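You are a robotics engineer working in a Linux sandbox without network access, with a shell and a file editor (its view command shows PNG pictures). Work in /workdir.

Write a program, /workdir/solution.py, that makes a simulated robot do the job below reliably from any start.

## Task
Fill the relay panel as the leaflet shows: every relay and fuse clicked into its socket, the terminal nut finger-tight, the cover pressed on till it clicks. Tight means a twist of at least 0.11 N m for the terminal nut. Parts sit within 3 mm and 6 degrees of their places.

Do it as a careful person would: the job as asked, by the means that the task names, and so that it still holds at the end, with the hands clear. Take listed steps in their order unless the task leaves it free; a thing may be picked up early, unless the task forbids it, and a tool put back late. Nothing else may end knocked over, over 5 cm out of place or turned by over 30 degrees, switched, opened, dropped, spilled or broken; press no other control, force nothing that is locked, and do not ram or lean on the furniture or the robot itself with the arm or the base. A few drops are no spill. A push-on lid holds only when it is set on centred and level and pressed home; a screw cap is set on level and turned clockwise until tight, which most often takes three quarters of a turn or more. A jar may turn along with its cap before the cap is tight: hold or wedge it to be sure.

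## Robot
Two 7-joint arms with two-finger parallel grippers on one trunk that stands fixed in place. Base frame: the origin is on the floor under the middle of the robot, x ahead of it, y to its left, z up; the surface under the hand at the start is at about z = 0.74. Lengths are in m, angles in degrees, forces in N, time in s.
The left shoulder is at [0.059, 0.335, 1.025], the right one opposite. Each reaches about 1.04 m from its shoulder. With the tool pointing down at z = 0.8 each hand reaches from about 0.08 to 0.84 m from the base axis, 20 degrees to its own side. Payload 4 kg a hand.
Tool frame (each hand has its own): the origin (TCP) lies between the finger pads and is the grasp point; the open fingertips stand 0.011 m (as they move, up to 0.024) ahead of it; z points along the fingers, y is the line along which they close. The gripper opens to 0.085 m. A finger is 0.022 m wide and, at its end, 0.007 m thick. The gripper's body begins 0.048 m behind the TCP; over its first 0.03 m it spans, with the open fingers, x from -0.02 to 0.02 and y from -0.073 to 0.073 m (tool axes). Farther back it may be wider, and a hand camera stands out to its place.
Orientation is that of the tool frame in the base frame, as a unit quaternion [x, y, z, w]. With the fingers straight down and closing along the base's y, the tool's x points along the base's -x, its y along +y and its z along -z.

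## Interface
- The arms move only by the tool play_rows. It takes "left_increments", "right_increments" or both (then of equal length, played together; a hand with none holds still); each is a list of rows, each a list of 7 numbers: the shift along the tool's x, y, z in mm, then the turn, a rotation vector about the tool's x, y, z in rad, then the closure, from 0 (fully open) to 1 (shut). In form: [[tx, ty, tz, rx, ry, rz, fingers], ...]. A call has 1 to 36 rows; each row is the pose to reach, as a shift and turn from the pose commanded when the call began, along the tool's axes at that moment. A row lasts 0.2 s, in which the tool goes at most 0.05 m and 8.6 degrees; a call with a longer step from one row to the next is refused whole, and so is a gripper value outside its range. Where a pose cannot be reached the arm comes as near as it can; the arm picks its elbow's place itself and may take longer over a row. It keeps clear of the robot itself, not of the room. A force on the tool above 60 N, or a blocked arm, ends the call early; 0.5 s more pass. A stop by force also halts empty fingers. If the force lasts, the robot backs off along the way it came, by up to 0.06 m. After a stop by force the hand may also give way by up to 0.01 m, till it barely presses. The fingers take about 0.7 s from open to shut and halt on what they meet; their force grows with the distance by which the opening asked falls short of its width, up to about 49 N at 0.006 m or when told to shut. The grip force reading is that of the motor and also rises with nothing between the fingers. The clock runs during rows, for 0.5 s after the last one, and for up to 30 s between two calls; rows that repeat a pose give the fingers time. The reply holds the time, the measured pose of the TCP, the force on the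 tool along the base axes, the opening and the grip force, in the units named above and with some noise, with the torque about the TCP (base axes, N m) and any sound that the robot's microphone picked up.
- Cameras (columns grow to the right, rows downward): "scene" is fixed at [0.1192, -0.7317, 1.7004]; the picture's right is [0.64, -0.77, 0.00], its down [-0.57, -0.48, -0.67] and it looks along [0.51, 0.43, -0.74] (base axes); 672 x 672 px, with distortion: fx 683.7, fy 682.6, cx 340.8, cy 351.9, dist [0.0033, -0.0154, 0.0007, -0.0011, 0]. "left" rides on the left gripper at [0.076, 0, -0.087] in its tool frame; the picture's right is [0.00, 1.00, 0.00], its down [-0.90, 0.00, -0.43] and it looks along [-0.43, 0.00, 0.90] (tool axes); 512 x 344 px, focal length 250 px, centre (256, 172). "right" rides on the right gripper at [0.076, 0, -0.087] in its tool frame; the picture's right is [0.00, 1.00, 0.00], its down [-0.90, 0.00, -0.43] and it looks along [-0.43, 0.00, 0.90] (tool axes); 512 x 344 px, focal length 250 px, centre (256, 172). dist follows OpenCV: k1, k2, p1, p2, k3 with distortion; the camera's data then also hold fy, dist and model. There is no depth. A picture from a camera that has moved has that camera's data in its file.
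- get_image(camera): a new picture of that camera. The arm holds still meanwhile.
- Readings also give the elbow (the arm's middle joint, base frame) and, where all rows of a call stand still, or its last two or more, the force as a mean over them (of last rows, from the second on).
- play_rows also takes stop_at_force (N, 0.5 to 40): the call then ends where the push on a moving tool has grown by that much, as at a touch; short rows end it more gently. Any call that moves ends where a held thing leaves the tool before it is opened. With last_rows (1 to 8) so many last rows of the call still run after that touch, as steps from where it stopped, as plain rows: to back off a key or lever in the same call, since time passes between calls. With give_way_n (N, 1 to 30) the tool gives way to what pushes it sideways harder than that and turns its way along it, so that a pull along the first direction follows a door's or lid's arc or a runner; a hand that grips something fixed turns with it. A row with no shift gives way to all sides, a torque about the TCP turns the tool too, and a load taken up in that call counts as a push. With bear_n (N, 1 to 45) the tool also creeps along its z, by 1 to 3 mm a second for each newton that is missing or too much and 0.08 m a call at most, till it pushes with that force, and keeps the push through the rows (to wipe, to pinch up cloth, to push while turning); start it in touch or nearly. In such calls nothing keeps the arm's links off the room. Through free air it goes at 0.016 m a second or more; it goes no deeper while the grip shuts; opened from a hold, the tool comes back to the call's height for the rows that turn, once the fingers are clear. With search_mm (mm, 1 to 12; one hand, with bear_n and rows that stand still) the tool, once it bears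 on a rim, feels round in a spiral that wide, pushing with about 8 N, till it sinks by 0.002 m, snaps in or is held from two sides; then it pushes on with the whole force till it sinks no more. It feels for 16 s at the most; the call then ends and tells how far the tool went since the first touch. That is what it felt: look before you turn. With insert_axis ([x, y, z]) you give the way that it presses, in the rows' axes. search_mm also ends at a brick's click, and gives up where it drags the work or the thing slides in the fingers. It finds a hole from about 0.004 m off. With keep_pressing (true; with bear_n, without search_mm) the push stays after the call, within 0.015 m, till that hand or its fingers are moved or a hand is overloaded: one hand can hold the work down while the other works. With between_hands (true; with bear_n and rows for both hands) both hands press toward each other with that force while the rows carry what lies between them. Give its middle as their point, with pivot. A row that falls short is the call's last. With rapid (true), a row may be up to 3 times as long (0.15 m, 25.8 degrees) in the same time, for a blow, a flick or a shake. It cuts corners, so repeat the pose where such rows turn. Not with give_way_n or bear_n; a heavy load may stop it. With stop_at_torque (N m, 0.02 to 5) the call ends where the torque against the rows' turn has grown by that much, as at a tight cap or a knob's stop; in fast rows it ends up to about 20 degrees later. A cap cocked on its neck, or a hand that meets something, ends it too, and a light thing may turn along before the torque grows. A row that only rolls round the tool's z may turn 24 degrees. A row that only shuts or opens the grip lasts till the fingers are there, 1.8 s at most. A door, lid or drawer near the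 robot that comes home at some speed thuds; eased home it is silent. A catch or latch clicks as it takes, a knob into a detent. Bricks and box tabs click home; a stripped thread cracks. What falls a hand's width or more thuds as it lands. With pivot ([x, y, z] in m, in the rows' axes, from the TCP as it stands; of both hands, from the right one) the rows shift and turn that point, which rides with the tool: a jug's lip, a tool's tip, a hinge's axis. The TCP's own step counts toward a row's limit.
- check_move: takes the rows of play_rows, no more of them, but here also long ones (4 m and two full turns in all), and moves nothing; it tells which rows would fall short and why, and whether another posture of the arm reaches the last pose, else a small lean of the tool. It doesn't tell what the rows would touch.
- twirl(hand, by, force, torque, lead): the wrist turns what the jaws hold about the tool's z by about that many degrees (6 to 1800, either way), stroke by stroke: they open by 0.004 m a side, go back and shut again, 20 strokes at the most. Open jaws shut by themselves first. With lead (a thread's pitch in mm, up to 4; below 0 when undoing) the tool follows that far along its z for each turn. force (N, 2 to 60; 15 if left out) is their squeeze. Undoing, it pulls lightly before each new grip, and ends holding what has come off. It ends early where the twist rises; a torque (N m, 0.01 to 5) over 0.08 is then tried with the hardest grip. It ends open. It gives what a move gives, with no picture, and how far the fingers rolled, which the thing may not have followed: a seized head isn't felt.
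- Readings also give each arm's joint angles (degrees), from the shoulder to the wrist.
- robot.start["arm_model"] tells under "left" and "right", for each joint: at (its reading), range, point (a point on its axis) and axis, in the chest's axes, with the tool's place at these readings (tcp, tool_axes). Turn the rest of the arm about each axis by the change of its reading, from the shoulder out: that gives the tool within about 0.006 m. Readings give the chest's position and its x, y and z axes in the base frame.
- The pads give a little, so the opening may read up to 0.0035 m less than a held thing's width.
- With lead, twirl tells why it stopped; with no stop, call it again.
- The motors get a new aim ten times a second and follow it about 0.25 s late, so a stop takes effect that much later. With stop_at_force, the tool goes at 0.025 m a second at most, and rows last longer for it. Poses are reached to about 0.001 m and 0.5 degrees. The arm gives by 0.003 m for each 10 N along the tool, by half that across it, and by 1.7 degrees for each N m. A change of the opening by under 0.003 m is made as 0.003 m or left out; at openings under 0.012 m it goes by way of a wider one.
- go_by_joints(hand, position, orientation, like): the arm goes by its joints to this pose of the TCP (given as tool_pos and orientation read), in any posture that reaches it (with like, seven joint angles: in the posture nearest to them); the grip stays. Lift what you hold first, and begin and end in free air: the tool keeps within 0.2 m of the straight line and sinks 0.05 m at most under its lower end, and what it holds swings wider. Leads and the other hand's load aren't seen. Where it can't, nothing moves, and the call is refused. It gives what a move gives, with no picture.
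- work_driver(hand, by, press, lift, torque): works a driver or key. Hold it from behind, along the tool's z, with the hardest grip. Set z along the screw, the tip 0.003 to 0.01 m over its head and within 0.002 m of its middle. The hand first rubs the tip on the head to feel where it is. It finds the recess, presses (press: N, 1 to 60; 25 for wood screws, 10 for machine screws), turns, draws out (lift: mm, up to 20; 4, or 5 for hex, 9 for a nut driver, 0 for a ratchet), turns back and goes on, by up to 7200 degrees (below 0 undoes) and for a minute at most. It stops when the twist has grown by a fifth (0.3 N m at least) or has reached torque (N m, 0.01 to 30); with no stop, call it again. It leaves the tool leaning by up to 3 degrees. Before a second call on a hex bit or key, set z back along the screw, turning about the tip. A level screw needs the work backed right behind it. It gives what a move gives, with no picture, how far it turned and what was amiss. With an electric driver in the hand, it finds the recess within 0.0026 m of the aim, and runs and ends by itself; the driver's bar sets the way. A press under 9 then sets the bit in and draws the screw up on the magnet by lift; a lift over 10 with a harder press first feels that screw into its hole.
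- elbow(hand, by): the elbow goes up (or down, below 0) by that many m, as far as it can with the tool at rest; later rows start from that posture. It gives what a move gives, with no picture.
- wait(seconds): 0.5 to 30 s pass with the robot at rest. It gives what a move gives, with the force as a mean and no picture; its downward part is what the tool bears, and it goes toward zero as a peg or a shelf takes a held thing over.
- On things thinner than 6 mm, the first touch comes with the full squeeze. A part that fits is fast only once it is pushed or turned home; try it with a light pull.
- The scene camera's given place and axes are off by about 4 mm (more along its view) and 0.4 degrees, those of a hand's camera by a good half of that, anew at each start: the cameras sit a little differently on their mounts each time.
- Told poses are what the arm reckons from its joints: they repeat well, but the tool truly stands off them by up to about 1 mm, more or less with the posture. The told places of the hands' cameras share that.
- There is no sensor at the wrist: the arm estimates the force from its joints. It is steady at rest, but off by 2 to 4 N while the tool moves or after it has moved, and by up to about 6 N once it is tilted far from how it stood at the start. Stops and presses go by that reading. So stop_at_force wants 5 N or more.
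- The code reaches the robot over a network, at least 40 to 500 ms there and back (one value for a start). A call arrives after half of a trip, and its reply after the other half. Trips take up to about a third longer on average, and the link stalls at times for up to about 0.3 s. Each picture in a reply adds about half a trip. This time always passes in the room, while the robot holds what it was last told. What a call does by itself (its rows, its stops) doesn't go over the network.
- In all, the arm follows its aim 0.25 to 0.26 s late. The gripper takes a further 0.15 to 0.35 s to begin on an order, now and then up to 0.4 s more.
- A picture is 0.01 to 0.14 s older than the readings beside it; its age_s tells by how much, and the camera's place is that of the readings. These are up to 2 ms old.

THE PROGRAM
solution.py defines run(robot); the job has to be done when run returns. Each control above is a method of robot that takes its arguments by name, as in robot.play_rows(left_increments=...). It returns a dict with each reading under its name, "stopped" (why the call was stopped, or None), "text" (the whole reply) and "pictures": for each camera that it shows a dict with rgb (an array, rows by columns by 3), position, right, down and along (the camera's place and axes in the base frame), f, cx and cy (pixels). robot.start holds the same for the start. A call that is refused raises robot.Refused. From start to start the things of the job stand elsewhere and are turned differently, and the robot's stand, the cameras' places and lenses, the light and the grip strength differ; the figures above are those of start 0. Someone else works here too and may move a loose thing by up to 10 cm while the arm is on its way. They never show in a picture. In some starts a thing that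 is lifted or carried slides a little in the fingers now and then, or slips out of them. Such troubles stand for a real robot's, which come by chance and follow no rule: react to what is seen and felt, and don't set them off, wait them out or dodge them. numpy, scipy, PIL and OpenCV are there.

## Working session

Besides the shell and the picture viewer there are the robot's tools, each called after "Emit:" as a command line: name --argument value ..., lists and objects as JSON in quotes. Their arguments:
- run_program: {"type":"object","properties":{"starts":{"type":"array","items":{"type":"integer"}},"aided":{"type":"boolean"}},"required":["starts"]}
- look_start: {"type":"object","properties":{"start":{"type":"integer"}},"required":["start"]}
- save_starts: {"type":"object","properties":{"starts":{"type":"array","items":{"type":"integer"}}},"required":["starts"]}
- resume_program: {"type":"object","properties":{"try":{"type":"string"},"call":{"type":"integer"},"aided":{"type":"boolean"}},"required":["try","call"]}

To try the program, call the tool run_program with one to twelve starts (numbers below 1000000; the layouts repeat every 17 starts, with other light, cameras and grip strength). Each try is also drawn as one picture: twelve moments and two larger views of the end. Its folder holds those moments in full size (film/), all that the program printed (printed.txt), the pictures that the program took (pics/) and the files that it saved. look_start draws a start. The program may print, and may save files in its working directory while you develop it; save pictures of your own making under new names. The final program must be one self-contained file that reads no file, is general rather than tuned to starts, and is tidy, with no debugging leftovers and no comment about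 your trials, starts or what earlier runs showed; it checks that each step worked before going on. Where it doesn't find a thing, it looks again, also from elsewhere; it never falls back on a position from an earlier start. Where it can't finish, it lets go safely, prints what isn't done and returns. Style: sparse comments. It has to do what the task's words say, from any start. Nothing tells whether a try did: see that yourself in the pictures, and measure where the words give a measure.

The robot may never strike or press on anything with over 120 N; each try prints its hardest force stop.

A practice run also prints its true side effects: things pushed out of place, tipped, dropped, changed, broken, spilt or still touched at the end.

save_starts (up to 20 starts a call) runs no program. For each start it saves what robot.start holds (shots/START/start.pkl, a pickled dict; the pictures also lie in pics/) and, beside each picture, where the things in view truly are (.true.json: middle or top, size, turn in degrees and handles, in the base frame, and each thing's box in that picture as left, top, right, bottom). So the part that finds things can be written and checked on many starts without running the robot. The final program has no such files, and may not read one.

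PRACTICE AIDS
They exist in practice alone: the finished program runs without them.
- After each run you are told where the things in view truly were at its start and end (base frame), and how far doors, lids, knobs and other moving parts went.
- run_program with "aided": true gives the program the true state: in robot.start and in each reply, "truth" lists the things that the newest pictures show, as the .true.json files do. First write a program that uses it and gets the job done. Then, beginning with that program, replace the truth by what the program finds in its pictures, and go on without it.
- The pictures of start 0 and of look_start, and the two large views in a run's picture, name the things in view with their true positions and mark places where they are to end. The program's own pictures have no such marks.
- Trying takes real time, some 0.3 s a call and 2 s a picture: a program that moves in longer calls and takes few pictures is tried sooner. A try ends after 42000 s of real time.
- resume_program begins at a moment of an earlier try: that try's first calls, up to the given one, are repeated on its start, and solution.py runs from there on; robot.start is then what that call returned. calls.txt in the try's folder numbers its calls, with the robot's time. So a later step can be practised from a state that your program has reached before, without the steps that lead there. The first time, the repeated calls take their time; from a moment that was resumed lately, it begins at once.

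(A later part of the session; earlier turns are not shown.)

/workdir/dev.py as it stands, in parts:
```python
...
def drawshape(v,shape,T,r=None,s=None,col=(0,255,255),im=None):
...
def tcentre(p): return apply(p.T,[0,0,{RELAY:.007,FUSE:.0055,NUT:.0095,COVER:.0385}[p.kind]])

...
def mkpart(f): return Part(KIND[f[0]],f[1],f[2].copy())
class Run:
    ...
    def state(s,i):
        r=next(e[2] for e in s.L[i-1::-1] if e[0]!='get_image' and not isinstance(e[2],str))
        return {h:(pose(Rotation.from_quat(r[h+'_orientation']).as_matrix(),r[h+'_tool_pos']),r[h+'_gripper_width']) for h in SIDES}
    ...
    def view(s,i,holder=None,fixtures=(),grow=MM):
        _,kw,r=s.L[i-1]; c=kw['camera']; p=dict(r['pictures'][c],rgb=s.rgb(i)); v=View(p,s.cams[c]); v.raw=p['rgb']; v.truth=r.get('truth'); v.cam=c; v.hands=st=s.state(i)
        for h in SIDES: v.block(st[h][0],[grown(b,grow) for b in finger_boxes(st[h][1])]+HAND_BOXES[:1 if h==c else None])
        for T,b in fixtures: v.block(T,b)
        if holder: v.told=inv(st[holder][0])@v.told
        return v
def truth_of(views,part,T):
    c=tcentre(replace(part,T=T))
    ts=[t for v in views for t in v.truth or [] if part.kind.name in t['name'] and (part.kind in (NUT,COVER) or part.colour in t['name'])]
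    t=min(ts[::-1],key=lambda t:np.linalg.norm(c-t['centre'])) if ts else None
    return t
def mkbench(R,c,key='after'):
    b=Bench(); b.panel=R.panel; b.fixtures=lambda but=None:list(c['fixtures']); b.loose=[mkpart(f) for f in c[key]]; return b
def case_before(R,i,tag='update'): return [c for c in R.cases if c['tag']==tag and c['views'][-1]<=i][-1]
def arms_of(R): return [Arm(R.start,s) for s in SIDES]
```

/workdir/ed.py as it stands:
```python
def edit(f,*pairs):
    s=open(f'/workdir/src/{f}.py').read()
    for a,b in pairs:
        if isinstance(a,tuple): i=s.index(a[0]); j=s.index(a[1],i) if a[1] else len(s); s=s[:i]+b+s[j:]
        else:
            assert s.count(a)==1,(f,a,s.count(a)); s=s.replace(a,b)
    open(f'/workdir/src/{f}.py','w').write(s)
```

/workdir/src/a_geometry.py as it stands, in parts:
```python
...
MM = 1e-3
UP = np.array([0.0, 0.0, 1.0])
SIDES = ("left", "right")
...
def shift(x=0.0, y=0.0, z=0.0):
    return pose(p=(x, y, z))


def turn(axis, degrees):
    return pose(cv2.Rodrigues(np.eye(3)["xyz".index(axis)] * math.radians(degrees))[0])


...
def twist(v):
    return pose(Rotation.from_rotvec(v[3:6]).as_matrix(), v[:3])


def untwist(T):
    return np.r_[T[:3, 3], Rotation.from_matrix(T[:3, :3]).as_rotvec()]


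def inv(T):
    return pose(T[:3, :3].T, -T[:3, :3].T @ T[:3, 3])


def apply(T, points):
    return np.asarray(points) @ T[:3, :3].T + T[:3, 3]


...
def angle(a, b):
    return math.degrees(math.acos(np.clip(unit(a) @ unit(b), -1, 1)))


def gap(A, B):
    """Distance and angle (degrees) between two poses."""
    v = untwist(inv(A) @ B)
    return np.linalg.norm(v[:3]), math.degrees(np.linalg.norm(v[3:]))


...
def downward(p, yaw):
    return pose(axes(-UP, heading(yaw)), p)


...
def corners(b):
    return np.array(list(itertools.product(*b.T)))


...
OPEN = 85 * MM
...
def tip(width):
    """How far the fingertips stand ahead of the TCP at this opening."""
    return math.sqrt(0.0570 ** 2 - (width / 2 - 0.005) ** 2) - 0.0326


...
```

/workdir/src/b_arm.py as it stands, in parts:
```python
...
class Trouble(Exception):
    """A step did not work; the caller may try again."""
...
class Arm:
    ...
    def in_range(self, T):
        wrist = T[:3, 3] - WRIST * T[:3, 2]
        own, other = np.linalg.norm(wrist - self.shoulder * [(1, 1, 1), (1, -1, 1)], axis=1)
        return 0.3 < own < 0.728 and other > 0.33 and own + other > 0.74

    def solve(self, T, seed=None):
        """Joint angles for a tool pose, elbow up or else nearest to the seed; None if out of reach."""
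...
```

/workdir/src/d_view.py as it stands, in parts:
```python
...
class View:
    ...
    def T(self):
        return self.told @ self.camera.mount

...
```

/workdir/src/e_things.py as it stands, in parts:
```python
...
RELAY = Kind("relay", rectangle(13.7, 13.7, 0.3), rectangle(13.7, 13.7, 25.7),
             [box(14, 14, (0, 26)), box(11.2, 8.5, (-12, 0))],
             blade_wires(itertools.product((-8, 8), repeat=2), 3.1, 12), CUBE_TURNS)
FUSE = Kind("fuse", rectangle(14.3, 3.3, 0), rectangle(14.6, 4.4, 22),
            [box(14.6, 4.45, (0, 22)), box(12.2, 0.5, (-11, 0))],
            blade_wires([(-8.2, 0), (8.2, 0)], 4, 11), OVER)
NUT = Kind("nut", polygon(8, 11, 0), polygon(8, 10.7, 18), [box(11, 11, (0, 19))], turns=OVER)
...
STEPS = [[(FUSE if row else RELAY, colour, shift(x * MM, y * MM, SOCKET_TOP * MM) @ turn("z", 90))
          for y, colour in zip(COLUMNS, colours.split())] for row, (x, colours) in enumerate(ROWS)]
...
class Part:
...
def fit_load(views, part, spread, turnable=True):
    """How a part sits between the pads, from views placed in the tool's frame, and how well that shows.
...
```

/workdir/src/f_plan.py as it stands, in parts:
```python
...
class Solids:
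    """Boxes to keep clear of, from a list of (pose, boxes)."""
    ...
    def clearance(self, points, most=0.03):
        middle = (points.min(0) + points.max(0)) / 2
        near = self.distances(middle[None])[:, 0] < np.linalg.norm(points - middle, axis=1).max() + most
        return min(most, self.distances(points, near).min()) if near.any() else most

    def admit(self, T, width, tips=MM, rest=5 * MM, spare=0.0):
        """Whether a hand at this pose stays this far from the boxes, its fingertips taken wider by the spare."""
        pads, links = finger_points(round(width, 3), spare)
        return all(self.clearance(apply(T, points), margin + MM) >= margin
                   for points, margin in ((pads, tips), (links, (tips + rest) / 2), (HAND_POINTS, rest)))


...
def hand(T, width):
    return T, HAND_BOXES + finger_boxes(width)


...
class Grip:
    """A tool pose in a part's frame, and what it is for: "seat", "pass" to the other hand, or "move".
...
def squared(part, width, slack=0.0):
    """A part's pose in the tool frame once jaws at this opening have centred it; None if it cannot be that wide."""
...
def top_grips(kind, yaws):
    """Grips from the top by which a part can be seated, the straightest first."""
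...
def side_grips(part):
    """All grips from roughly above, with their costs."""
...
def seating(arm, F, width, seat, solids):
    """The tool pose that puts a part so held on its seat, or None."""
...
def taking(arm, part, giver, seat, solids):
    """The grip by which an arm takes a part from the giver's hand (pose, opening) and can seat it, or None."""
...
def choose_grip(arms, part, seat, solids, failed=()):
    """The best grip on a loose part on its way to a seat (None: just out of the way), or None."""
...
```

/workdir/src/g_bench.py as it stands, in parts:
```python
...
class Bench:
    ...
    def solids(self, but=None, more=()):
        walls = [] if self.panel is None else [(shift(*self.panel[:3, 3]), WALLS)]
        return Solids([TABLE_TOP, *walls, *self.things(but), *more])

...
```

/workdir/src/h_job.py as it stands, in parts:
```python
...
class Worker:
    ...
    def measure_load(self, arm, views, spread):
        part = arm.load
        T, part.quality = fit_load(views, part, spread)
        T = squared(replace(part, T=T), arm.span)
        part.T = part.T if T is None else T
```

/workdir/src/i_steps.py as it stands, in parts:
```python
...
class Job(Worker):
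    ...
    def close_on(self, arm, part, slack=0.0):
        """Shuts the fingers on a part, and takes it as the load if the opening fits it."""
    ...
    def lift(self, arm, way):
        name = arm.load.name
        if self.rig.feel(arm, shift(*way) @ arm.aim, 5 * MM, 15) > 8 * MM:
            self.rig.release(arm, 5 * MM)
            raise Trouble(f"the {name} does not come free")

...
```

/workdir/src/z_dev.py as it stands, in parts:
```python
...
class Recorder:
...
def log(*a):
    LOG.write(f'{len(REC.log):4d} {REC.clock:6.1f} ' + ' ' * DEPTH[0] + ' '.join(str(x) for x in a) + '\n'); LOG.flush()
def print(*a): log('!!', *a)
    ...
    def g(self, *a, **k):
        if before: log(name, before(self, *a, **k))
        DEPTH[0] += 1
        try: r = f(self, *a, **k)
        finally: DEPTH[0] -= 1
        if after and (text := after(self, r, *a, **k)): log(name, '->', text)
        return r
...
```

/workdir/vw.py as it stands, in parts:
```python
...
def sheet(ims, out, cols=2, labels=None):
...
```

View /workdir/o.png

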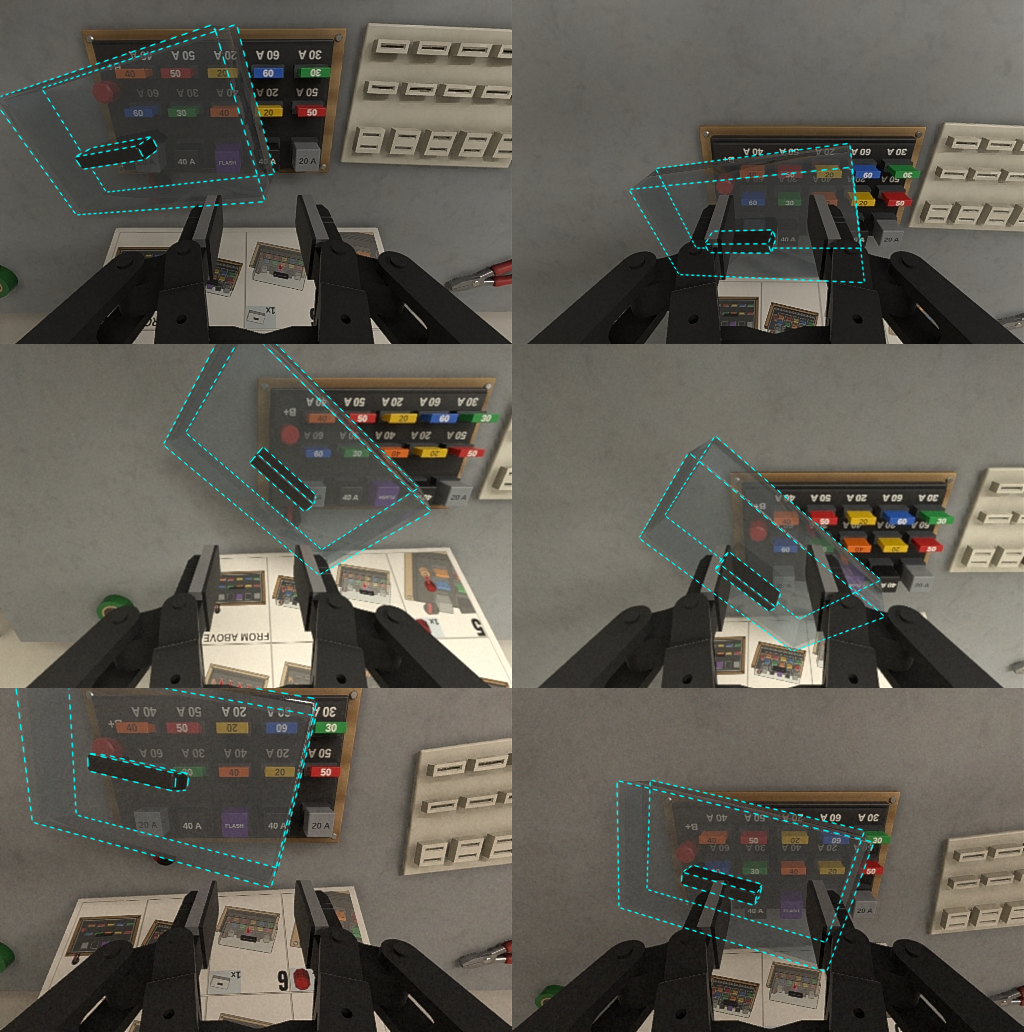

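```bash
cd /workdir && for a in "5 100 116" "15 54 68" "15 246 265" "16 392 405" "13 604 618"; do set -- $a; echo "-- $1"; awk -v a=$2 -v b=$3 '$1>=a && $1<=b' runs/016_start$1/log.txt | grep -E 'plan|measure|close_on' | cut -c13-150 | head -4; done; cat > t.py <<'E'
from dev import *
for n,i in ((5,112),(15,64),(15,261),(16,402),(13,612)):
    R=Run(f'016_start{n}'); c=case_before(R,i); b=mkbench(R,c); arms=arms_of(R); st=R.state(i)
    L=[c for c in R.cases if c['tag']=='load' and i-12<c['views'][-1]<=i]
    if not L: print(n,i,'no measure'); continue
    L=L[-1]; g=arms[SIDES.index(L['side'])]; tk=arms[arms[0] is g]; G=st[g.side][0]
    part=mkpart(L['after']); part.T=G@part.T
    b.loose=[p for p in b.loose if np.linalg.norm(p.at-c['around'])>.015]; S=b.solids()
    print(n,i,G[:3,3],G[:3,2],part.T[:3,2], 'F z',(inv(part.T)@G)[:3,2])
    other=Solids([hand(G,L['span'])])
    closing=(inv(part.T)@G)[:3,1]; yaws=(0,180) if abs(closing[0])>abs(closing[1]) else (90,270)
    out=[]
    for grip in top_grips(part.kind,yaws):
        o=grip.width+16*MM; T=part.T@grip.F@shift(z=-.003); q=tk.solve(T)
        out.append(('h' if not other.admit(T,o,1.8*MM,3*MM) else '')+('q' if q is None or abs(q[6])>2.6 else '')+('s' if not S.admit(T,o) else '') or 'ok')
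    print(out)
E
python t.py
```

```text
-- 5
  measure_load -> black relay at [0.46  0.003 0.811] q0.41 tilt40 err [ 0.1 -0.4 -1.4] t45 in hand [-5.   0.  16.8] 84.6
-- 15
  close_on -> 28.1 F[0.3 0.3 2.4]
  measure_load -> grey relay at [0.46  0.002 0.808] q0.38 tilt41 err [-0.1 -0.2 -1.6] t45 in hand [-3.7  0.  19.3] 86.3
-- 15
  plan -> black relay at [0.463 0.011 0.753] q0.53 tilt90 err [ 1.   0.7 -1.1] t90 left pass c0.9 w28 o44 lean1
  close_on -> 28.1 F[-0.4  1.4  2.9]
  measure_load -> black relay at [0.46  0.003 0.81 ] q0.43 tilt41 err [ 0.  -0.2 -0.9] t46 in hand [-3.9  0.  17.4] 86.3
-- 16
  measure_load -> red fuse at [ 0.46  -0.003  0.849] q0.42 tilt102 err [-0.8  2.4  0.4] t96 in hand [ 1.   0.  23.6] 177.1
-- 13
  close_on -> 30.0 F[-2.   3.1  2.5]
  measure_load -> blue fuse at [0.46  0.007 0.803] q0.34 tilt31 err [ 0.2  0.4 -0.6] t32 in hand [ 5.4  0.  18.9] 70.9
5 112 [0.46  0.014 0.824] [-0.002 -0.706 -0.708] [ 0.003 -0.639  0.77 ] F z [-0.996  0.    -0.094]
['ok', 'q', 'h', 'hq', 'h', 'h', 'h', 'hq', 'h', 'h', 'h', 'hq', 'h', 'h', 'h', 'hq', 'h', 'h', 'h', 'hq', 'h', 'h']
15 64 [0.46  0.014 0.824] [ 0.002 -0.707 -0.707] [ 0.001 -0.661  0.75 ] F z [-0.998 -0.    -0.064]
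['ok', 'ok', 'ok', 'q', 'ok', 'ok', 'ok', 'q', 'ok', 'ok', 'ok', 'q', 'ok', 'ok', 'h', 'hq', 'h', 'h', 'h', 'hq', 'h', 'h']
15 261 [0.46  0.014 0.824] [ 0.001 -0.705 -0.709] [-0.002 -0.663  0.749] F z [-0.998  0.    -0.064]
['ok', 'ok', 'h', 'hq', 'h', 'h', 'h', 'hq', 'h', 'h', 'h', 'hq', 'h', 'h', 'h', 'hq', 'h', 'h', 'h', 'hq', 'h', 'h']
16 402 [ 0.46  -0.02   0.855] [-0.001  0.966 -0.257] [-0.001  0.978 -0.207] F z [-0.    -0.051  0.999]
['s', 's', 's', 's', 's', 's', 's', 's', 's', 's', 's', 's', 's', 's', 's', 's', 's', 's', 's', 's', 's', 's']
13 612 no measure
```

```bash
cd /workdir && cat > t.py <<'E'
from dev import *
for n,i,col in ((5,112,3),(15,64,0),(15,261,1)):
    R=Run(f'016_start{n}'); c=case_before(R,i); b=mkbench(R,c); arms=arms_of(R); st=R.state(i)
    L=[c for c in R.cases if c['tag']=='load' and i-12<c['views'][-1]<=i][-1]; g=arms[SIDES.index(L['side'])]; tk=arms[arms[0] is g]; G=st[g.side][0]
    b.loose=[p for p in b.loose if np.linalg.norm(p.at-c['around'])>.015]; S=b.solids()
    print(n,i,R.panel[:2,3],[l.strip()[-20:] for l in open(R.d+'/log.txt') if 'fit ==' in l and int(l.split()[0])<i])
    for key in ('before','after'):
        part=mkpart(L[key]); loc=part.at*1e3; part.T=G@part.T
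        print(key,loc,angle(L[key][2][:3,2],-UP),[ (t:=taking(tk,part,(G,L['span']),b.panel@s[2],S)) and round(t.cost**.5*10) for s in STEPS[0]])
    for a in arms: print(a.side,[next((round(g.cost**.5*10) for g in top_grips(RELAY,(0,90,180,270)) if seating(a,g.F,g.width,b.panel@s[2],S) is not None),None) for s in STEPS[0]],
        [next((round(g.cost**.5*10) for g in top_grips(RELAY,(0,180)) if seating(a,g.F,g.width,b.panel@s[2],S) is not None),None) for s in STEPS[0]],
        [next((round(g.cost**.5*10) for g in top_grips(RELAY,(90,270)) if seating(a,g.F,g.width,b.panel@s[2],S) is not None),None) for s in STEPS[0]])
E
python t.py
```

```text
5 112 [ 0.62  -0.009] [' fit ==== grey relay', 'fit ==== black relay']
before [-5.213  0.    17.057] 90.21817193134893 [None, 4, 0, 0, 0]
after [-5.02   0.    16.804] 84.58649021249975 [None, None, 0, 0, 0]
left [0, 0, 0, 4, 8] [0, 0, 0, 4, 12] [0, 0, 0, 4, 8]
right [8, 4, 0, 0, 0] [12, 4, 0, 0, 0] [8, 4, 0, 0, 0]
15 64 [ 0.67  -0.009] [' fit ==== grey relay']
before [-5.185  0.    19.711] 90.00738465646039 [17, 12, 8, 4, 0]
after [-3.739  0.    19.258] 86.34382640212421 [None, 12, 8, 4, 0]
left [0, 4, 4, 12, 17] [0, 4, 12, 17, None] [0, 4, 4, 12, 17]
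right [17, 12, 8, 4, 0] [None, 22, 12, 4, 0] [17, 12, 8, 4, 0]
15 261 [ 0.67  -0.009] [' fit ==== grey relay', 'fit ==== black relay', 'it ==== purple relay', 'fit ==== black relay']
before [-5.153  0.    17.952] 90.01090707958318 [None, 12, 8, 4, 0]
after [-3.916  0.    17.351] 86.31704931339644 [None, None, None, None, 0]
left [0, 4, 4, 12, 17] [0, 4, 12, 17, None] [0, 4, 4, 12, 17]
right [17, 12, 8, 4, 0] [None, 22, 12, 4, 0] [17, 12, 8, 4, 0]
```

```bash
cd /workdir && cat > t.py <<'E'
import re,glob,numpy as np
for run in ('013','016'):
    D={}
    for f in glob.glob(f'runs/{run}_start*/log.txt'):
        for l in open(f):
            m=re.search(r'measure_load -> (\w+) (\w+) at \[ *\S+ +\S+ +([\d.]+) *\] q(\S+) tilt(\d+) err \[(.*?)\] t(\d+) in hand \[.*\] ([\d.]+)',l)
            if m:
                giver=float(m[8])>50
                D.setdefault((m[2],m[1] if m[1] in('grey','black') else '',giver,float(m[3])<.82),[]).append(int(m[5])-int(m[7]))
    for k in sorted(D): v=np.array(D[k]); print(run,k,len(v),v.mean().round(1),v.std().round(1),(abs(v)>=4).sum())
E
python t.py; cat > t.py <<'E'
from dev import *
ims=[]
for n,i in ((5,112),(15,64),(15,261)):
    R=Run(f'016_start{n}')
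    L=[c for c in R.cases if c['tag']=='load' and i-12<c['views'][-1]<=i][-1]
    for j in L['views']:
        v=R.view(j,L['side']); im=drawshape(v,RELAY.whole,L['after'][2],.035,400); ims.append(drawshape(v,RELAY.bare,L['before'][2],.035,400,(255,255,0),im))
sheet(ims,'o.png',3)
E
python t.py
```

```text
013 ('fuse', '', False, False) 124 0.1 1.5 0
013 ('fuse', '', True, False) 119 0.2 4.1 44
013 ('relay', '', False, False) 12 0.2 1.3 0
013 ('relay', '', True, False) 13 -0.4 2.3 1
013 ('relay', 'black', False, False) 22 -0.7 2.2 6
013 ('relay', 'black', True, False) 23 -0.9 2.6 8
013 ('relay', 'grey', False, False) 24 -0.2 2.0 3
013 ('relay', 'grey', True, False) 25 -0.1 2.2 4
016 ('fuse', '', False, False) 1 -3.0 0.0 0
016 ('fuse', '', False, True) 115 -0.3 1.6 0
016 ('fuse', '', True, False) 2 -0.5 6.5 2
016 ('fuse', '', True, True) 111 -0.9 4.8 62
016 ('relay', '', False, False) 3 -2.0 0.8 0
016 ('relay', '', False, True) 10 -0.5 2.0 1
016 ('relay', '', True, False) 3 -2.3 1.2 1
016 ('relay', '', True, True) 9 -0.8 2.4 3
016 ('relay', 'black', False, False) 6 0.3 1.8 1
016 ('relay', 'black', False, True) 18 -1.1 2.8 7
016 ('relay', 'black', True, False) 6 0.5 1.7 1
016 ('relay', 'black', True, True) 24 -2.2 3.3 16
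016 ('relay', 'grey', False, False) 7 0.1 2.1 0
016 ('relay', 'grey', False, True) 19 -0.1 1.8 1
016 ('relay', 'grey', True, False) 7 0.3 2.3 1
016 ('relay', 'grey', True, True) 20 -0.3 2.2 2
```

View /workdir/o.png

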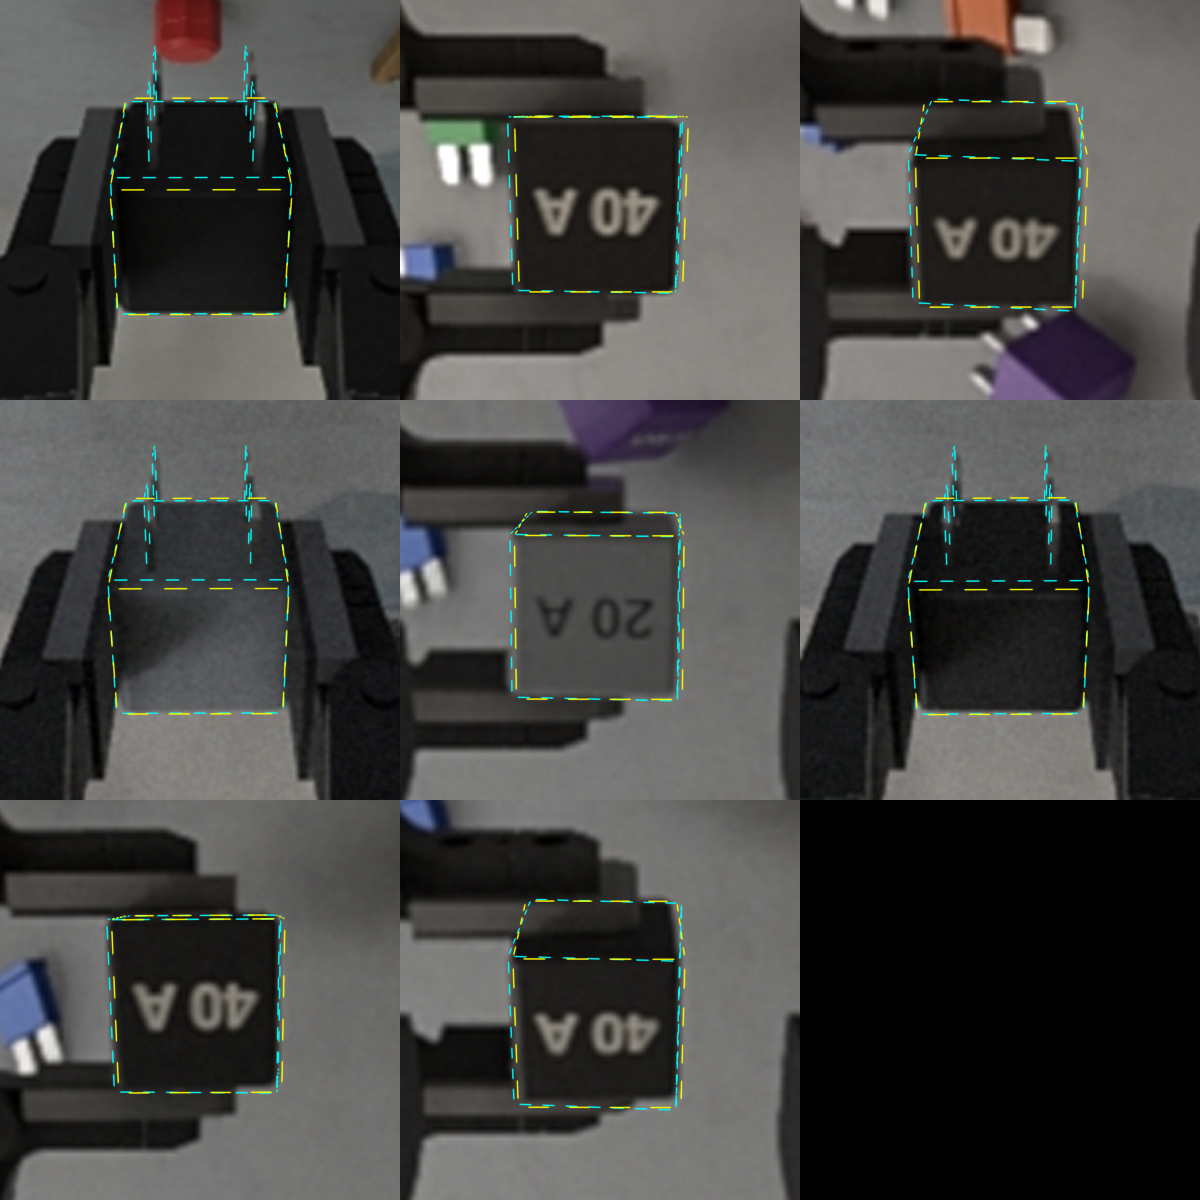

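```bash
cd /workdir && cat > t.py <<'E'
from dev import *
D={}
for d in sorted(glob.glob('runs/016_start*')):
    R=Run(d[5:])
    for c in R.cases:
        if c['tag']!='load' or 'after' not in c: continue
        i=c['views'][-1]; H=R.state(i)[c['side']][0]; p=mkpart(c['before']); A,B=c['before'][2],c['after'][2]
        class V: truth=R.L[i-1][2].get('truth')
        t=truth_of([V],p,H@B)
        if t is None or gap(A,B)[1]>12: continue
        M=A@twist(untwist(inv(A)@B)/2)
        e=[(angle((H@T)[:3,2],UP)-t['tilt'],np.linalg.norm(tcentre(replace(p,T=H@T))-t['centre'])*1e3) for T in (A,M,B)]
        D.setdefault((p.kind.name,tuple(c['spread'])),[]).append(e)
for k,v in sorted(D.items()):
    v=np.array(v); print(k,len(v),'tilt rms',np.sqrt((v[...,0]**2).mean(0)),'p90',np.percentile(abs(v[...,0]),90,axis=0),'pos rms',np.sqrt((v[...,1]**2).mean(0)),'max',v[...,1].max(0))
E
python t.py
```

```text
('fuse', (1, 1, 2.5)) 113 tilt rms [2.916 3.155 4.942] p90 [4.609 5.254 7.788] pos rms [1.312 1.192 1.995] max [4.829 2.425 5.564]
('fuse', (1, 2, 1.5)) 111 tilt rms [1.597 1.597 1.596] p90 [2.08  2.081 2.082] pos rms [1.426 1.248 1.359] max [3.702 3.618 3.547]
('fuse', (3, 3, 6)) 5 tilt rms [0.931 0.934 0.936] p90 [1.136 1.137 1.145] pos rms [2.511 2.238 2.07 ] max [3.964 3.223 2.51 ]
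('relay', (1, 1, 2.5)) 69 tilt rms [2.012 1.851 2.887] p90 [3.052 2.799 4.515] pos rms [1.624 1.369 1.557] max [8.22  4.16  3.338]
('relay', (1, 2, 1.5)) 62 tilt rms [2.222 2.222 2.221] p90 [3.66  3.661 3.662] pos rms [1.208 1.057 1.105] max [3.054 2.373 2.042]
('relay', (3, 3, 6)) 1 tilt rms [0.587 0.335 0.095] p90 [0.587 0.335 0.095] pos rms [4.347 2.775 1.241] max [4.347 2.775 1.241]
```

```bash
cd /workdir && awk '$1>=1253' runs/016_start12/log.txt | grep -E 'plan ->|feel|!!' | sed 's/q0.* t[0-9]* / /; s/c9.5 w0 o0//' | cut -c1-130 | head -40; echo; grep -E 'pull\[|feel -> short.*\[.*\]' runs/016_start9/log.txt | grep -A1 'pull' | sed 's/q0.* t[0-9]* / /; s/c9.5 w0 o0//' | cut -c1-130 | head -30
```

```text
1253 3222.6  !! Setback: the fingertips did not meet the yellow fuse.
1253 3222.6  plan -> yellow fuse at [0.618 0.002 0.753]  left low  lean0 pull[ 1. 25.  0.]
1259 3246.4   plan -> yellow fuse at [0.618 0.002 0.752]  left top  lean0 pull[ 1. 25.  0.]
1263 3279.3   feel -> short 3.4 [-0.1  0.1  3.4]
1265 3282.7   feel -> short 3.1 [-0.9 -0.3  3. ]
1314 3408.5  plan -> yellow fuse at [0.618 0.    0.752]  left low  lean0 pull[ 1. 25.  0.]
1321 3440.3   plan -> yellow fuse at [0.618 0.    0.752]  left top  lean0 pull[-12.  22.   0.]
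1325 3466.2   feel -> short 3.1 [-0.2 -0.2  3.1]
1333 3475.1  !! Setback: the left hand did not get there (out of reach).
1333 3475.1  plan -> yellow fuse at [ 0.618 -0.     0.753]  left low  lean0 pull[ 1. 25.  0.]
1339 3491.9   plan -> yellow fuse at [0.618 0.    0.752]  left top  lean0 pull[-13. -21.   0.]
1343 3519.7   feel -> short 3.3 [-0.2 -0.1  3.3]
1394 3645.1  plan -> yellow fuse at [ 0.618 -0.001  0.752]  left low  lean0 pull[ 1. 25.  0.]
1401 3677.8   plan -> yellow fuse at [ 0.618 -0.001  0.752]  left high  lean0 pull[ -1. -25.   0.]
1405 3706.0   feel -> short 1.7 [0.2 0.7 1.5]
1454 3831.2  plan -> red fuse at [ 0.497 -0.154  0.744]  left pass c2.0 w29 o45 lean3
1461 3847.9   plan -> red fuse at [ 0.496 -0.154  0.745]  left pass c1.8 w29 o45 lean5
1473 3868.0  !! Setback: the fingers did not get the red fuse (opening 0 mm).
1473 3868.0  plan -> red fuse at [ 0.493 -0.175  0.745]  left pass c1.5 w29 o45 lean2
1479 3877.3   plan -> red fuse at [ 0.493 -0.175  0.745]  left pass c1.5 w29 o45 lean6
1484 3888.3   feel -> short 1.2 [0.4 0.1 1.1]
1507 3937.1   feel -> short 7.7 [-0.6  0.2  7.6]
1511 3945.6  plan -> orange fuse at [ 0.754 -0.163  0.744]  right move c6.6 w29 o45 lean7
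1518 3957.8   plan -> orange fuse at [ 0.754 -0.164  0.744]  right move c6.5 w29 o45 lean10
1529 3982.1    feel -> short 1.8 [ 0.6 -0.2  1.6]
1531 3985.1  plan -> orange fuse at [0.438 0.01  0.748]  left pass c0.9 w29 o45 lean0
1539 4003.6   plan -> orange fuse at [0.438 0.01  0.745]  left pass c1.3 w29 o45 lean5
1569 4067.7   feel -> short 9.4 [0.3 0.2 9.4]
1573 4077.7  plan -> yellow fuse at [ 0.618 -0.002  0.753]  left low  lean0 pull[ 1. 25.  0.]
1581 4102.6   plan -> yellow fuse at [ 0.618 -0.003  0.752]  None
1581 4102.6  !! Setback: there is no room to grip the yellow fuse.
1581 4102.6  plan -> yellow fuse at [ 0.618 -0.003  0.752]  None
1581 4102.6  !! Setback: the yellow fuse cannot be gripped.
1629 4244.1  plan -> yellow fuse at [ 0.618 -0.003  0.753]  left low  lean0 pull[ 1. 25.  0.]
1636 4275.4   plan -> yellow fuse at [ 0.618 -0.003  0.752]  left high  lean0 pull[ 1. 25.  0.]
1689 4414.6  plan -> yellow fuse at [ 0.618 -0.002  0.752]  left low  lean0 pull[ 1. 25.  0.]
1696 4445.7   plan -> yellow fuse at [ 0.618 -0.002  0.753]  left top  lean0 pull[ 1. 25.  0.]
1700 4466.0   feel -> short 1.6 [ 0.8 -0.1  1.4]
1702 4469.5   feel -> short 11.4 [ 0.9 -9.9  5.7]
1751 4589.9  plan -> yellow fuse at [ 0.618 -0.001  0.752]  left low  lean0 pull[ 1. 25.  0.]

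 261  556.4  plan -> red fuse at [0.684 0.233 0.753]  left low  lean0 pull[  4. -35.   0.]
 296  623.7   feel -> short 8.6 [ 0.1 -0.6  8.6]
--
 424  900.1  plan -> blue fuse at [0.579 0.195 0.749]  left top  lean0 pull[-35.  -4.   0.]
 460  975.1   feel -> short 8.8 [0.2 0.4 8.8]
--
 524 1095.8  plan -> blue fuse at [0.579 0.195 0.749]  left top  lean0 pull[-35.  -4.   0.]
 545 1134.2  plan -> blue fuse at [0.585 0.189 0.753]  left top  lean0 pull[-32.  14.   0.]
 552 1147.7   plan -> blue fuse at [0.587 0.189 0.75 ]  left top  lean0 pull[-32.  14.   0.]
 563 1167.4  plan -> blue fuse at [0.587 0.185 0.75 ]  left top  lean0 pull[-35.  -4.   0.]
 569 1175.8   plan -> blue fuse at [0.586 0.185 0.75 ]  left top  lean0 pull[-35.  -4.   0.]
 573 1187.1   feel -> short 1.5 [0.7 0.4 1.3]
 632 1321.7   plan -> blue fuse at [0.585 0.185 0.749]  left high  lean20 pull[-32.  13.   0.]
 721 1536.2   feel -> short 9.1 [-0.   0.4  9.1]
--
 766 1633.6  plan -> red fuse at [0.688 0.233 0.751]  left high  lean0 pull[  5. -35.   0.]
 774 1648.5   plan -> red fuse at [0.688 0.233 0.752]  left low  lean0 pull[  5. -35.   0.]
 828 1773.3  plan -> red fuse at [0.69  0.205 0.752]  left top  lean0 pull[-13. -32.   0.]
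 835 1792.8   plan -> red fuse at [0.69  0.205 0.752]  left top  lean0 pull[-13. -32.   0.]
 839 1802.7   feel -> short 2.6 [0.5 0.2 2.5]
--
 890 1921.6  plan -> red fuse at [0.692 0.204 0.752]  left high  lean0 pull[  5. -35.   0.]
 897 1941.4   plan -> red fuse at [0.691 0.203 0.752]  left high  lean0 pull[  5. -35.   0.]
 990 2152.9   feel -> short 5.5 [0.  0.2 5.5]
```

```bash
cd /workdir && cp -r src src_bak4 && python - <<'E'
from ed import edit
edit('e_things',
("        self.height = body[1, 2]\n","        self.length = body[1, 2] - self.tips[:, 2].min()\n        self.prongs = corners(boxes[-1])[::2] * (0.45, 0.94, 1)\n"))
edit('f_plan',
(('def jaw_frames(kind):','def squared('),'''def jaw_frames(kind):
    """Frames in a part whose y is a line that the jaws can close along, with the width there."""
    size = kind.body[1] - kind.body[0]
    yaws = (0, 45, 90, 135) if kind is NUT else (0, 90)
    frames = [(shift(*kind.middle) @ turn("z", yaw), size[0 if yaw else 1]) for yaw in yaws]
    lengthwise = shift(z=size[2] - kind.length / 2) @ turn("x", 90), kind.length
    return frames + [lengthwise] * (kind in (RELAY, FUSE))


'''),
(('def pad_area(','def top_grips('),'''def pad_area(kind, F, width):
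    """How much of the part's body lies between the pads, in square mm; none if a pad would miss the blades' ends."""
    def covered(points):
        local = apply(inv(F), points)
        return local[(np.abs(local[:, 0]) < 11 * MM) & (local[:, 2] < tip(width) - 1.5 * MM), 0]

    if abs(F[2, 1]) > 0.7 and np.ptp(np.r_[covered(kind.prongs), kind.middle @ F[:3, 0] - F[:3, 3] @ F[:3, 0]]) < 9 * MM:
        return 0.0
    return len(covered(kind.filling)) / len(kind.filling) * np.prod(kind.body[1] - kind.body[0]) / width / MM ** 2


'''),
("passable = kind is not NUT and width > 20 * MM","passable = kind is not NUT and 20 * MM < width < 30 * MM"),
("held = replace(part, T=T @ inv(grip.F))","held = replace(part, T=T @ inv(grip.F) @ shift(z=-2 * MM))"),
)
edit('h_job',
(('    def measure_load(',None),'''    def measure_load(self, arm, views, spread):
        """Measures how the load sits; a change no larger than the pictures' own error counts half."""
        part = arm.load
        T, part.quality = fit_load(views, part, spread)
        if np.less(gap(part.T, T), (4 * MM / spread[0], 9 / spread[0])).all():
            T = part.T @ twist(untwist(inv(part.T) @ T) / 2)
        T = squared(replace(part, T=T), arm.span)
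        part.T = part.T if T is None else T
'''))
E
grep -n "\.height" src/*.py; cat > t.py <<'E'
from dev import *
R=Run('016_start12'); c=case_before(R,1260); b=mkbench(R,c); arms=arms_of(R)
b.tray=c['fixtures'][1][0]; b.loose=[]; S=b.solids()
seat=b.panel@STEPS[2][2][2]
print(FUSE.prongs*1e3,RELAY.prongs*1e3,FUSE.length,RELAY.length)
for i in (660,721,963,1183,1260):
    c=case_before(R,i); p=[mkpart(f) for f in c['after'] if f[1]=='yellow' and f[2][0,3]>.6][0]
    b2=mkbench(R,c); b2.loose=[]; g=choose_grip(arms,p,seat,b2.solids()); print(i,g and (g.purpose,round(g.cost,1),g.width,g.opening))
rng=np.random.default_rng(0); res={}
n=0
while n<90:
    yaw=rng.uniform(0,360); T=b.tray@shift(rng.uniform(0,.02),rng.uniform(-.09,.09),.0125)@turn('z',yaw)@turn('x',90)@shift(z=-.011)
    if S.clearance(apply(T,FUSE.skin)+.002*UP)<0: continue
    n+=1; g=choose_grip(arms,Part(FUSE,'red',T),seat,S)
    res.setdefault(int(abs((yaw+90)%180-90)//15*15),[]).append(g and round(g.cost,1))
for k in sorted(res): print(k,res[k])
E
OMP_NUM_THREADS=1 python t.py
```

```text
[[ -5.49  -0.47 -11.  ]
 [ -5.49   0.47 -11.  ]
 [  5.49  -0.47 -11.  ]
 [  5.49   0.47 -11.  ]] [[ -5.04  -7.99 -12.  ]
 [ -5.04   7.99 -12.  ]
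 [  5.04  -7.99 -12.  ]
 [  5.04   7.99 -12.  ]] 0.033 0.038000000000000006
660 ('move', np.float64(7.1), np.float64(0.033), np.float64(0.049))
721 ('move', np.float64(5.9), np.float64(0.033), np.float64(0.049))
963 ('move', np.float64(6.0), np.float64(0.033), np.float64(0.049))
1183 ('move', np.float64(9.5), np.float64(0.0292), np.float64(0.0392))
1260 None
0 [np.float64(6.2), np.float64(6.2), np.float64(5.9), np.float64(6.4), np.float64(7.5), np.float64(6.5), np.float64(7.3), np.float64(6.0), np.float64(6.0), np.float64(6.0), np.float64(6.5), np.float64(6.2), np.float64(6.0), np.float64(5.9), np.float64(6.0), np.float64(5.9), np.float64(6.0), np.float64(6.3), np.float64(6.3), np.float64(6.0), np.float64(6.0), np.float64(6.0), np.float64(6.0), np.float64(6.5), np.float64(6.2)]
15 [None, np.float64(7.3), None, None, None, None, None, np.float64(8.2), None, np.float64(8.2), np.float64(7.5), None, None, None, None]
30 [None, None, None, None, None, None, None, None, None, None, None, None, None, None, None, None, None, None]
45 [None, None, None, None, None]
60 [np.float64(9.1), np.float64(3.0), None, np.float64(2.1), np.float64(7.4), np.float64(3.0), None, np.float64(11.5), np.float64(3.8), np.float64(3.6)]
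75 [np.float64(1.4), np.float64(2.2), np.float64(1.7), np.float64(1.4), np.float64(1.7), np.float64(1.4), np.float64(1.4), np.float64(1.4), np.float64(1.6), np.float64(1.6), np.float64(1.4), np.float64(1.7), np.float64(1.4), np.float64(1.6), np.float64(1.7), np.float64(1.4), np.float64(1.7)]
```

```bash
cd /workdir && python - <<'E'
from ed import edit
edit('f_plan',
('''def seating(arm, F''','''def pinches(part):
    """Upright grips in all directions, by whatever corners stand out: good enough to move a flat part out of a gap."""
    for yaw, side, depth in itertools.product(range(0, 360, 10), (-5, 0, 5), (6, 4, 2.5) if part.kind is FUSE else ()):
        A = inv(part.T) @ downward(part.at, yaw) @ shift(side * MM, 0, depth * MM)
        x, y, z = apply(inv(A), part.kind.skin).T
        caught = y[(np.abs(x) < 12 * MM) & (z < 0)]
        width = np.ptp(caught)
        yield Grip(A @ shift(0, caught.min() + width / 2, -tip(width)), width, "move", 2.4 + 0.05 * (abs(side) - depth))


def seating(arm, F'''),
("        for grip in side_grips(part):\n","        for grip in sideways:\n"),
("    options = []\n    for arm, other in (arms, arms[::-1]):","    options, sideways = [], [*side_grips(part), *pinches(part)]\n    for arm, other in (arms, arms[::-1]):"),
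("    if not arm.in_range(T) or not solids.admit(T, grip.width, 1.2 * MM):\n","    shut = (1, LEAST_SHARE) if grip.purpose == \"move\" else (1,)\n    if not arm.in_range(T) or not all(solids.admit(T, share * grip.width, 1.2 * MM) for share in shut):\n"),
("DRAG_COST = 9.5\n","DRAG_COST = 10\nLEAST_SHARE = 0.65\n"),
)
edit('c_rig',("self.grip(arm, arm.span + by)","self.grip(arm, arm.width + by)"))
edit('i_steps',
(('    def close_on(','    def lift('),'''    def close_on(self, arm, part, slack=0.0, least=OPEN):
        """Shuts the fingers on a part, and takes it as the load if the opening fits it or is over the least."""
        self.rig.grip(arm, 0)
        load = replace(part, T=inv(arm.T) @ part.T)
        T = squared(load, arm.width, slack)
        if T is not None:
            arm.load, arm.span = replace(load, T=T), arm.width - slack / 2
        elif arm.width > least:
            arm.load, arm.span = load, least
        else:
            raise Trouble(f"the fingers did not get the {part.name} (opening {arm.width / MM:.0f} mm)")

'''),
("        self.close_on(grip.arm, part)\n","        self.close_on(grip.arm, part, least=LEAST_SHARE * grip.width if grip.purpose == \"move\" else OPEN)\n"),
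)
edit('z_dev',("lambda s, r, arm, *a: f'{arm.width * 1e3:.1f} F{arm.force}'","lambda s, r, arm, *a, **k: f'{arm.width * 1e3:.1f} F{arm.force}'"))
E
sed -i 's/g and round(g.cost,1))$/g and round(float(g.cost),1))/; /^print(FUSE.prongs/d' t.py; OMP_NUM_THREADS=1 python t.py
```

```text
660 ('move', np.float64(7.1), np.float64(0.033), np.float64(0.049))
721 ('move', np.float64(6.0), np.float64(0.033), np.float64(0.049))
963 ('move', np.float64(6.0), np.float64(0.033), np.float64(0.049))
1183 ('move', np.float64(9.8), np.float64(0.0292), np.float64(0.0392))
1260 None
0 [None, None, None, None, None, None, None, None, None, None, None, None, None, None, None, None, None, None, None, None, None, None, None, None, None]
15 [None, None, None, None, None, None, None, None, None, None, None, None, None, None, None]
30 [None, None, None, None, None, None, None, None, None, None, None, None, None, None, None, None, None, None]
45 [None, None, None, None, 9.9]
60 [8.2, 3.0, 8.9, 2.1, 7.4, 3.0, 9.9, 11.5, 3.8, 3.6]
75 [1.4, 2.2, 1.7, 1.4, 1.7, 1.4, 1.4, 1.4, 1.6, 1.6, 1.4, 1.7, 1.4, 1.6, 1.7, 1.4, 1.7]
```

```bash
cd /workdir && python - <<'E'
from ed import edit
edit('f_plan',
(("    shut = (1, LEAST_SHARE)","        return False"),"    if not arm.in_range(T) or not solids.admit(T, grip.width, 1.2 * MM):\n        return False\n    if grip.purpose == \"move\" and not solids.admit(T, LEAST_SHARE * grip.width, -MM):\n"))
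E
sed -i 's/g=choose_grip(arms,Part(FUSE,.red.,T),seat,S)/t0=time.time(); &; tt=time.time()-t0/' t.py; echo 'print(tt)' >> t.py; OMP_NUM_THREADS=1 python t.py
```

```text
660 ('move', np.float64(7.1), np.float64(0.033), np.float64(0.049))
721 ('move', np.float64(5.9), np.float64(0.033), np.float64(0.049))
963 ('move', np.float64(6.0), np.float64(0.033), np.float64(0.049))
1183 ('move', np.float64(9.5), np.float64(0.0292), np.float64(0.0392))
1260 ('move', np.float64(7.4), np.float64(0.03556273924513888), np.float64(0.05156273924513888))
0 [6.2, 6.2, 5.9, 6.4, 7.4, 6.5, 7.3, 6.0, 6.0, 6.0, 6.5, 6.2, 6.0, 5.9, 6.0, 5.9, 6.0, 6.3, 6.3, 6.0, 6.0, 6.0, 6.0, 6.5, 6.2]
15 [7.4, 7.3, 7.4, 7.4, 7.4, 7.4, 7.4, 7.4, 7.4, 7.4, 7.4, 7.7, 7.4, 7.4, 7.4]
30 [7.4, 7.4, 7.4, 7.4, 7.4, 7.4, 7.6, 7.4, 7.4, 7.4, 7.4, 7.4, 7.7, 7.4, 7.4, 7.4, 7.4, 7.4]
45 [7.6, 7.4, 7.4, 7.4, 7.4]
60 [7.4, 3.0, 7.4, 2.1, 7.4, 3.0, 7.4, 7.4, 3.8, 3.6]
75 [1.4, 2.2, 1.7, 1.4, 1.7, 1.4, 1.4, 1.4, 1.6, 1.6, 1.4, 1.7, 1.4, 1.6, 1.7, 1.4, 1.7]
0.47550344467163086
```

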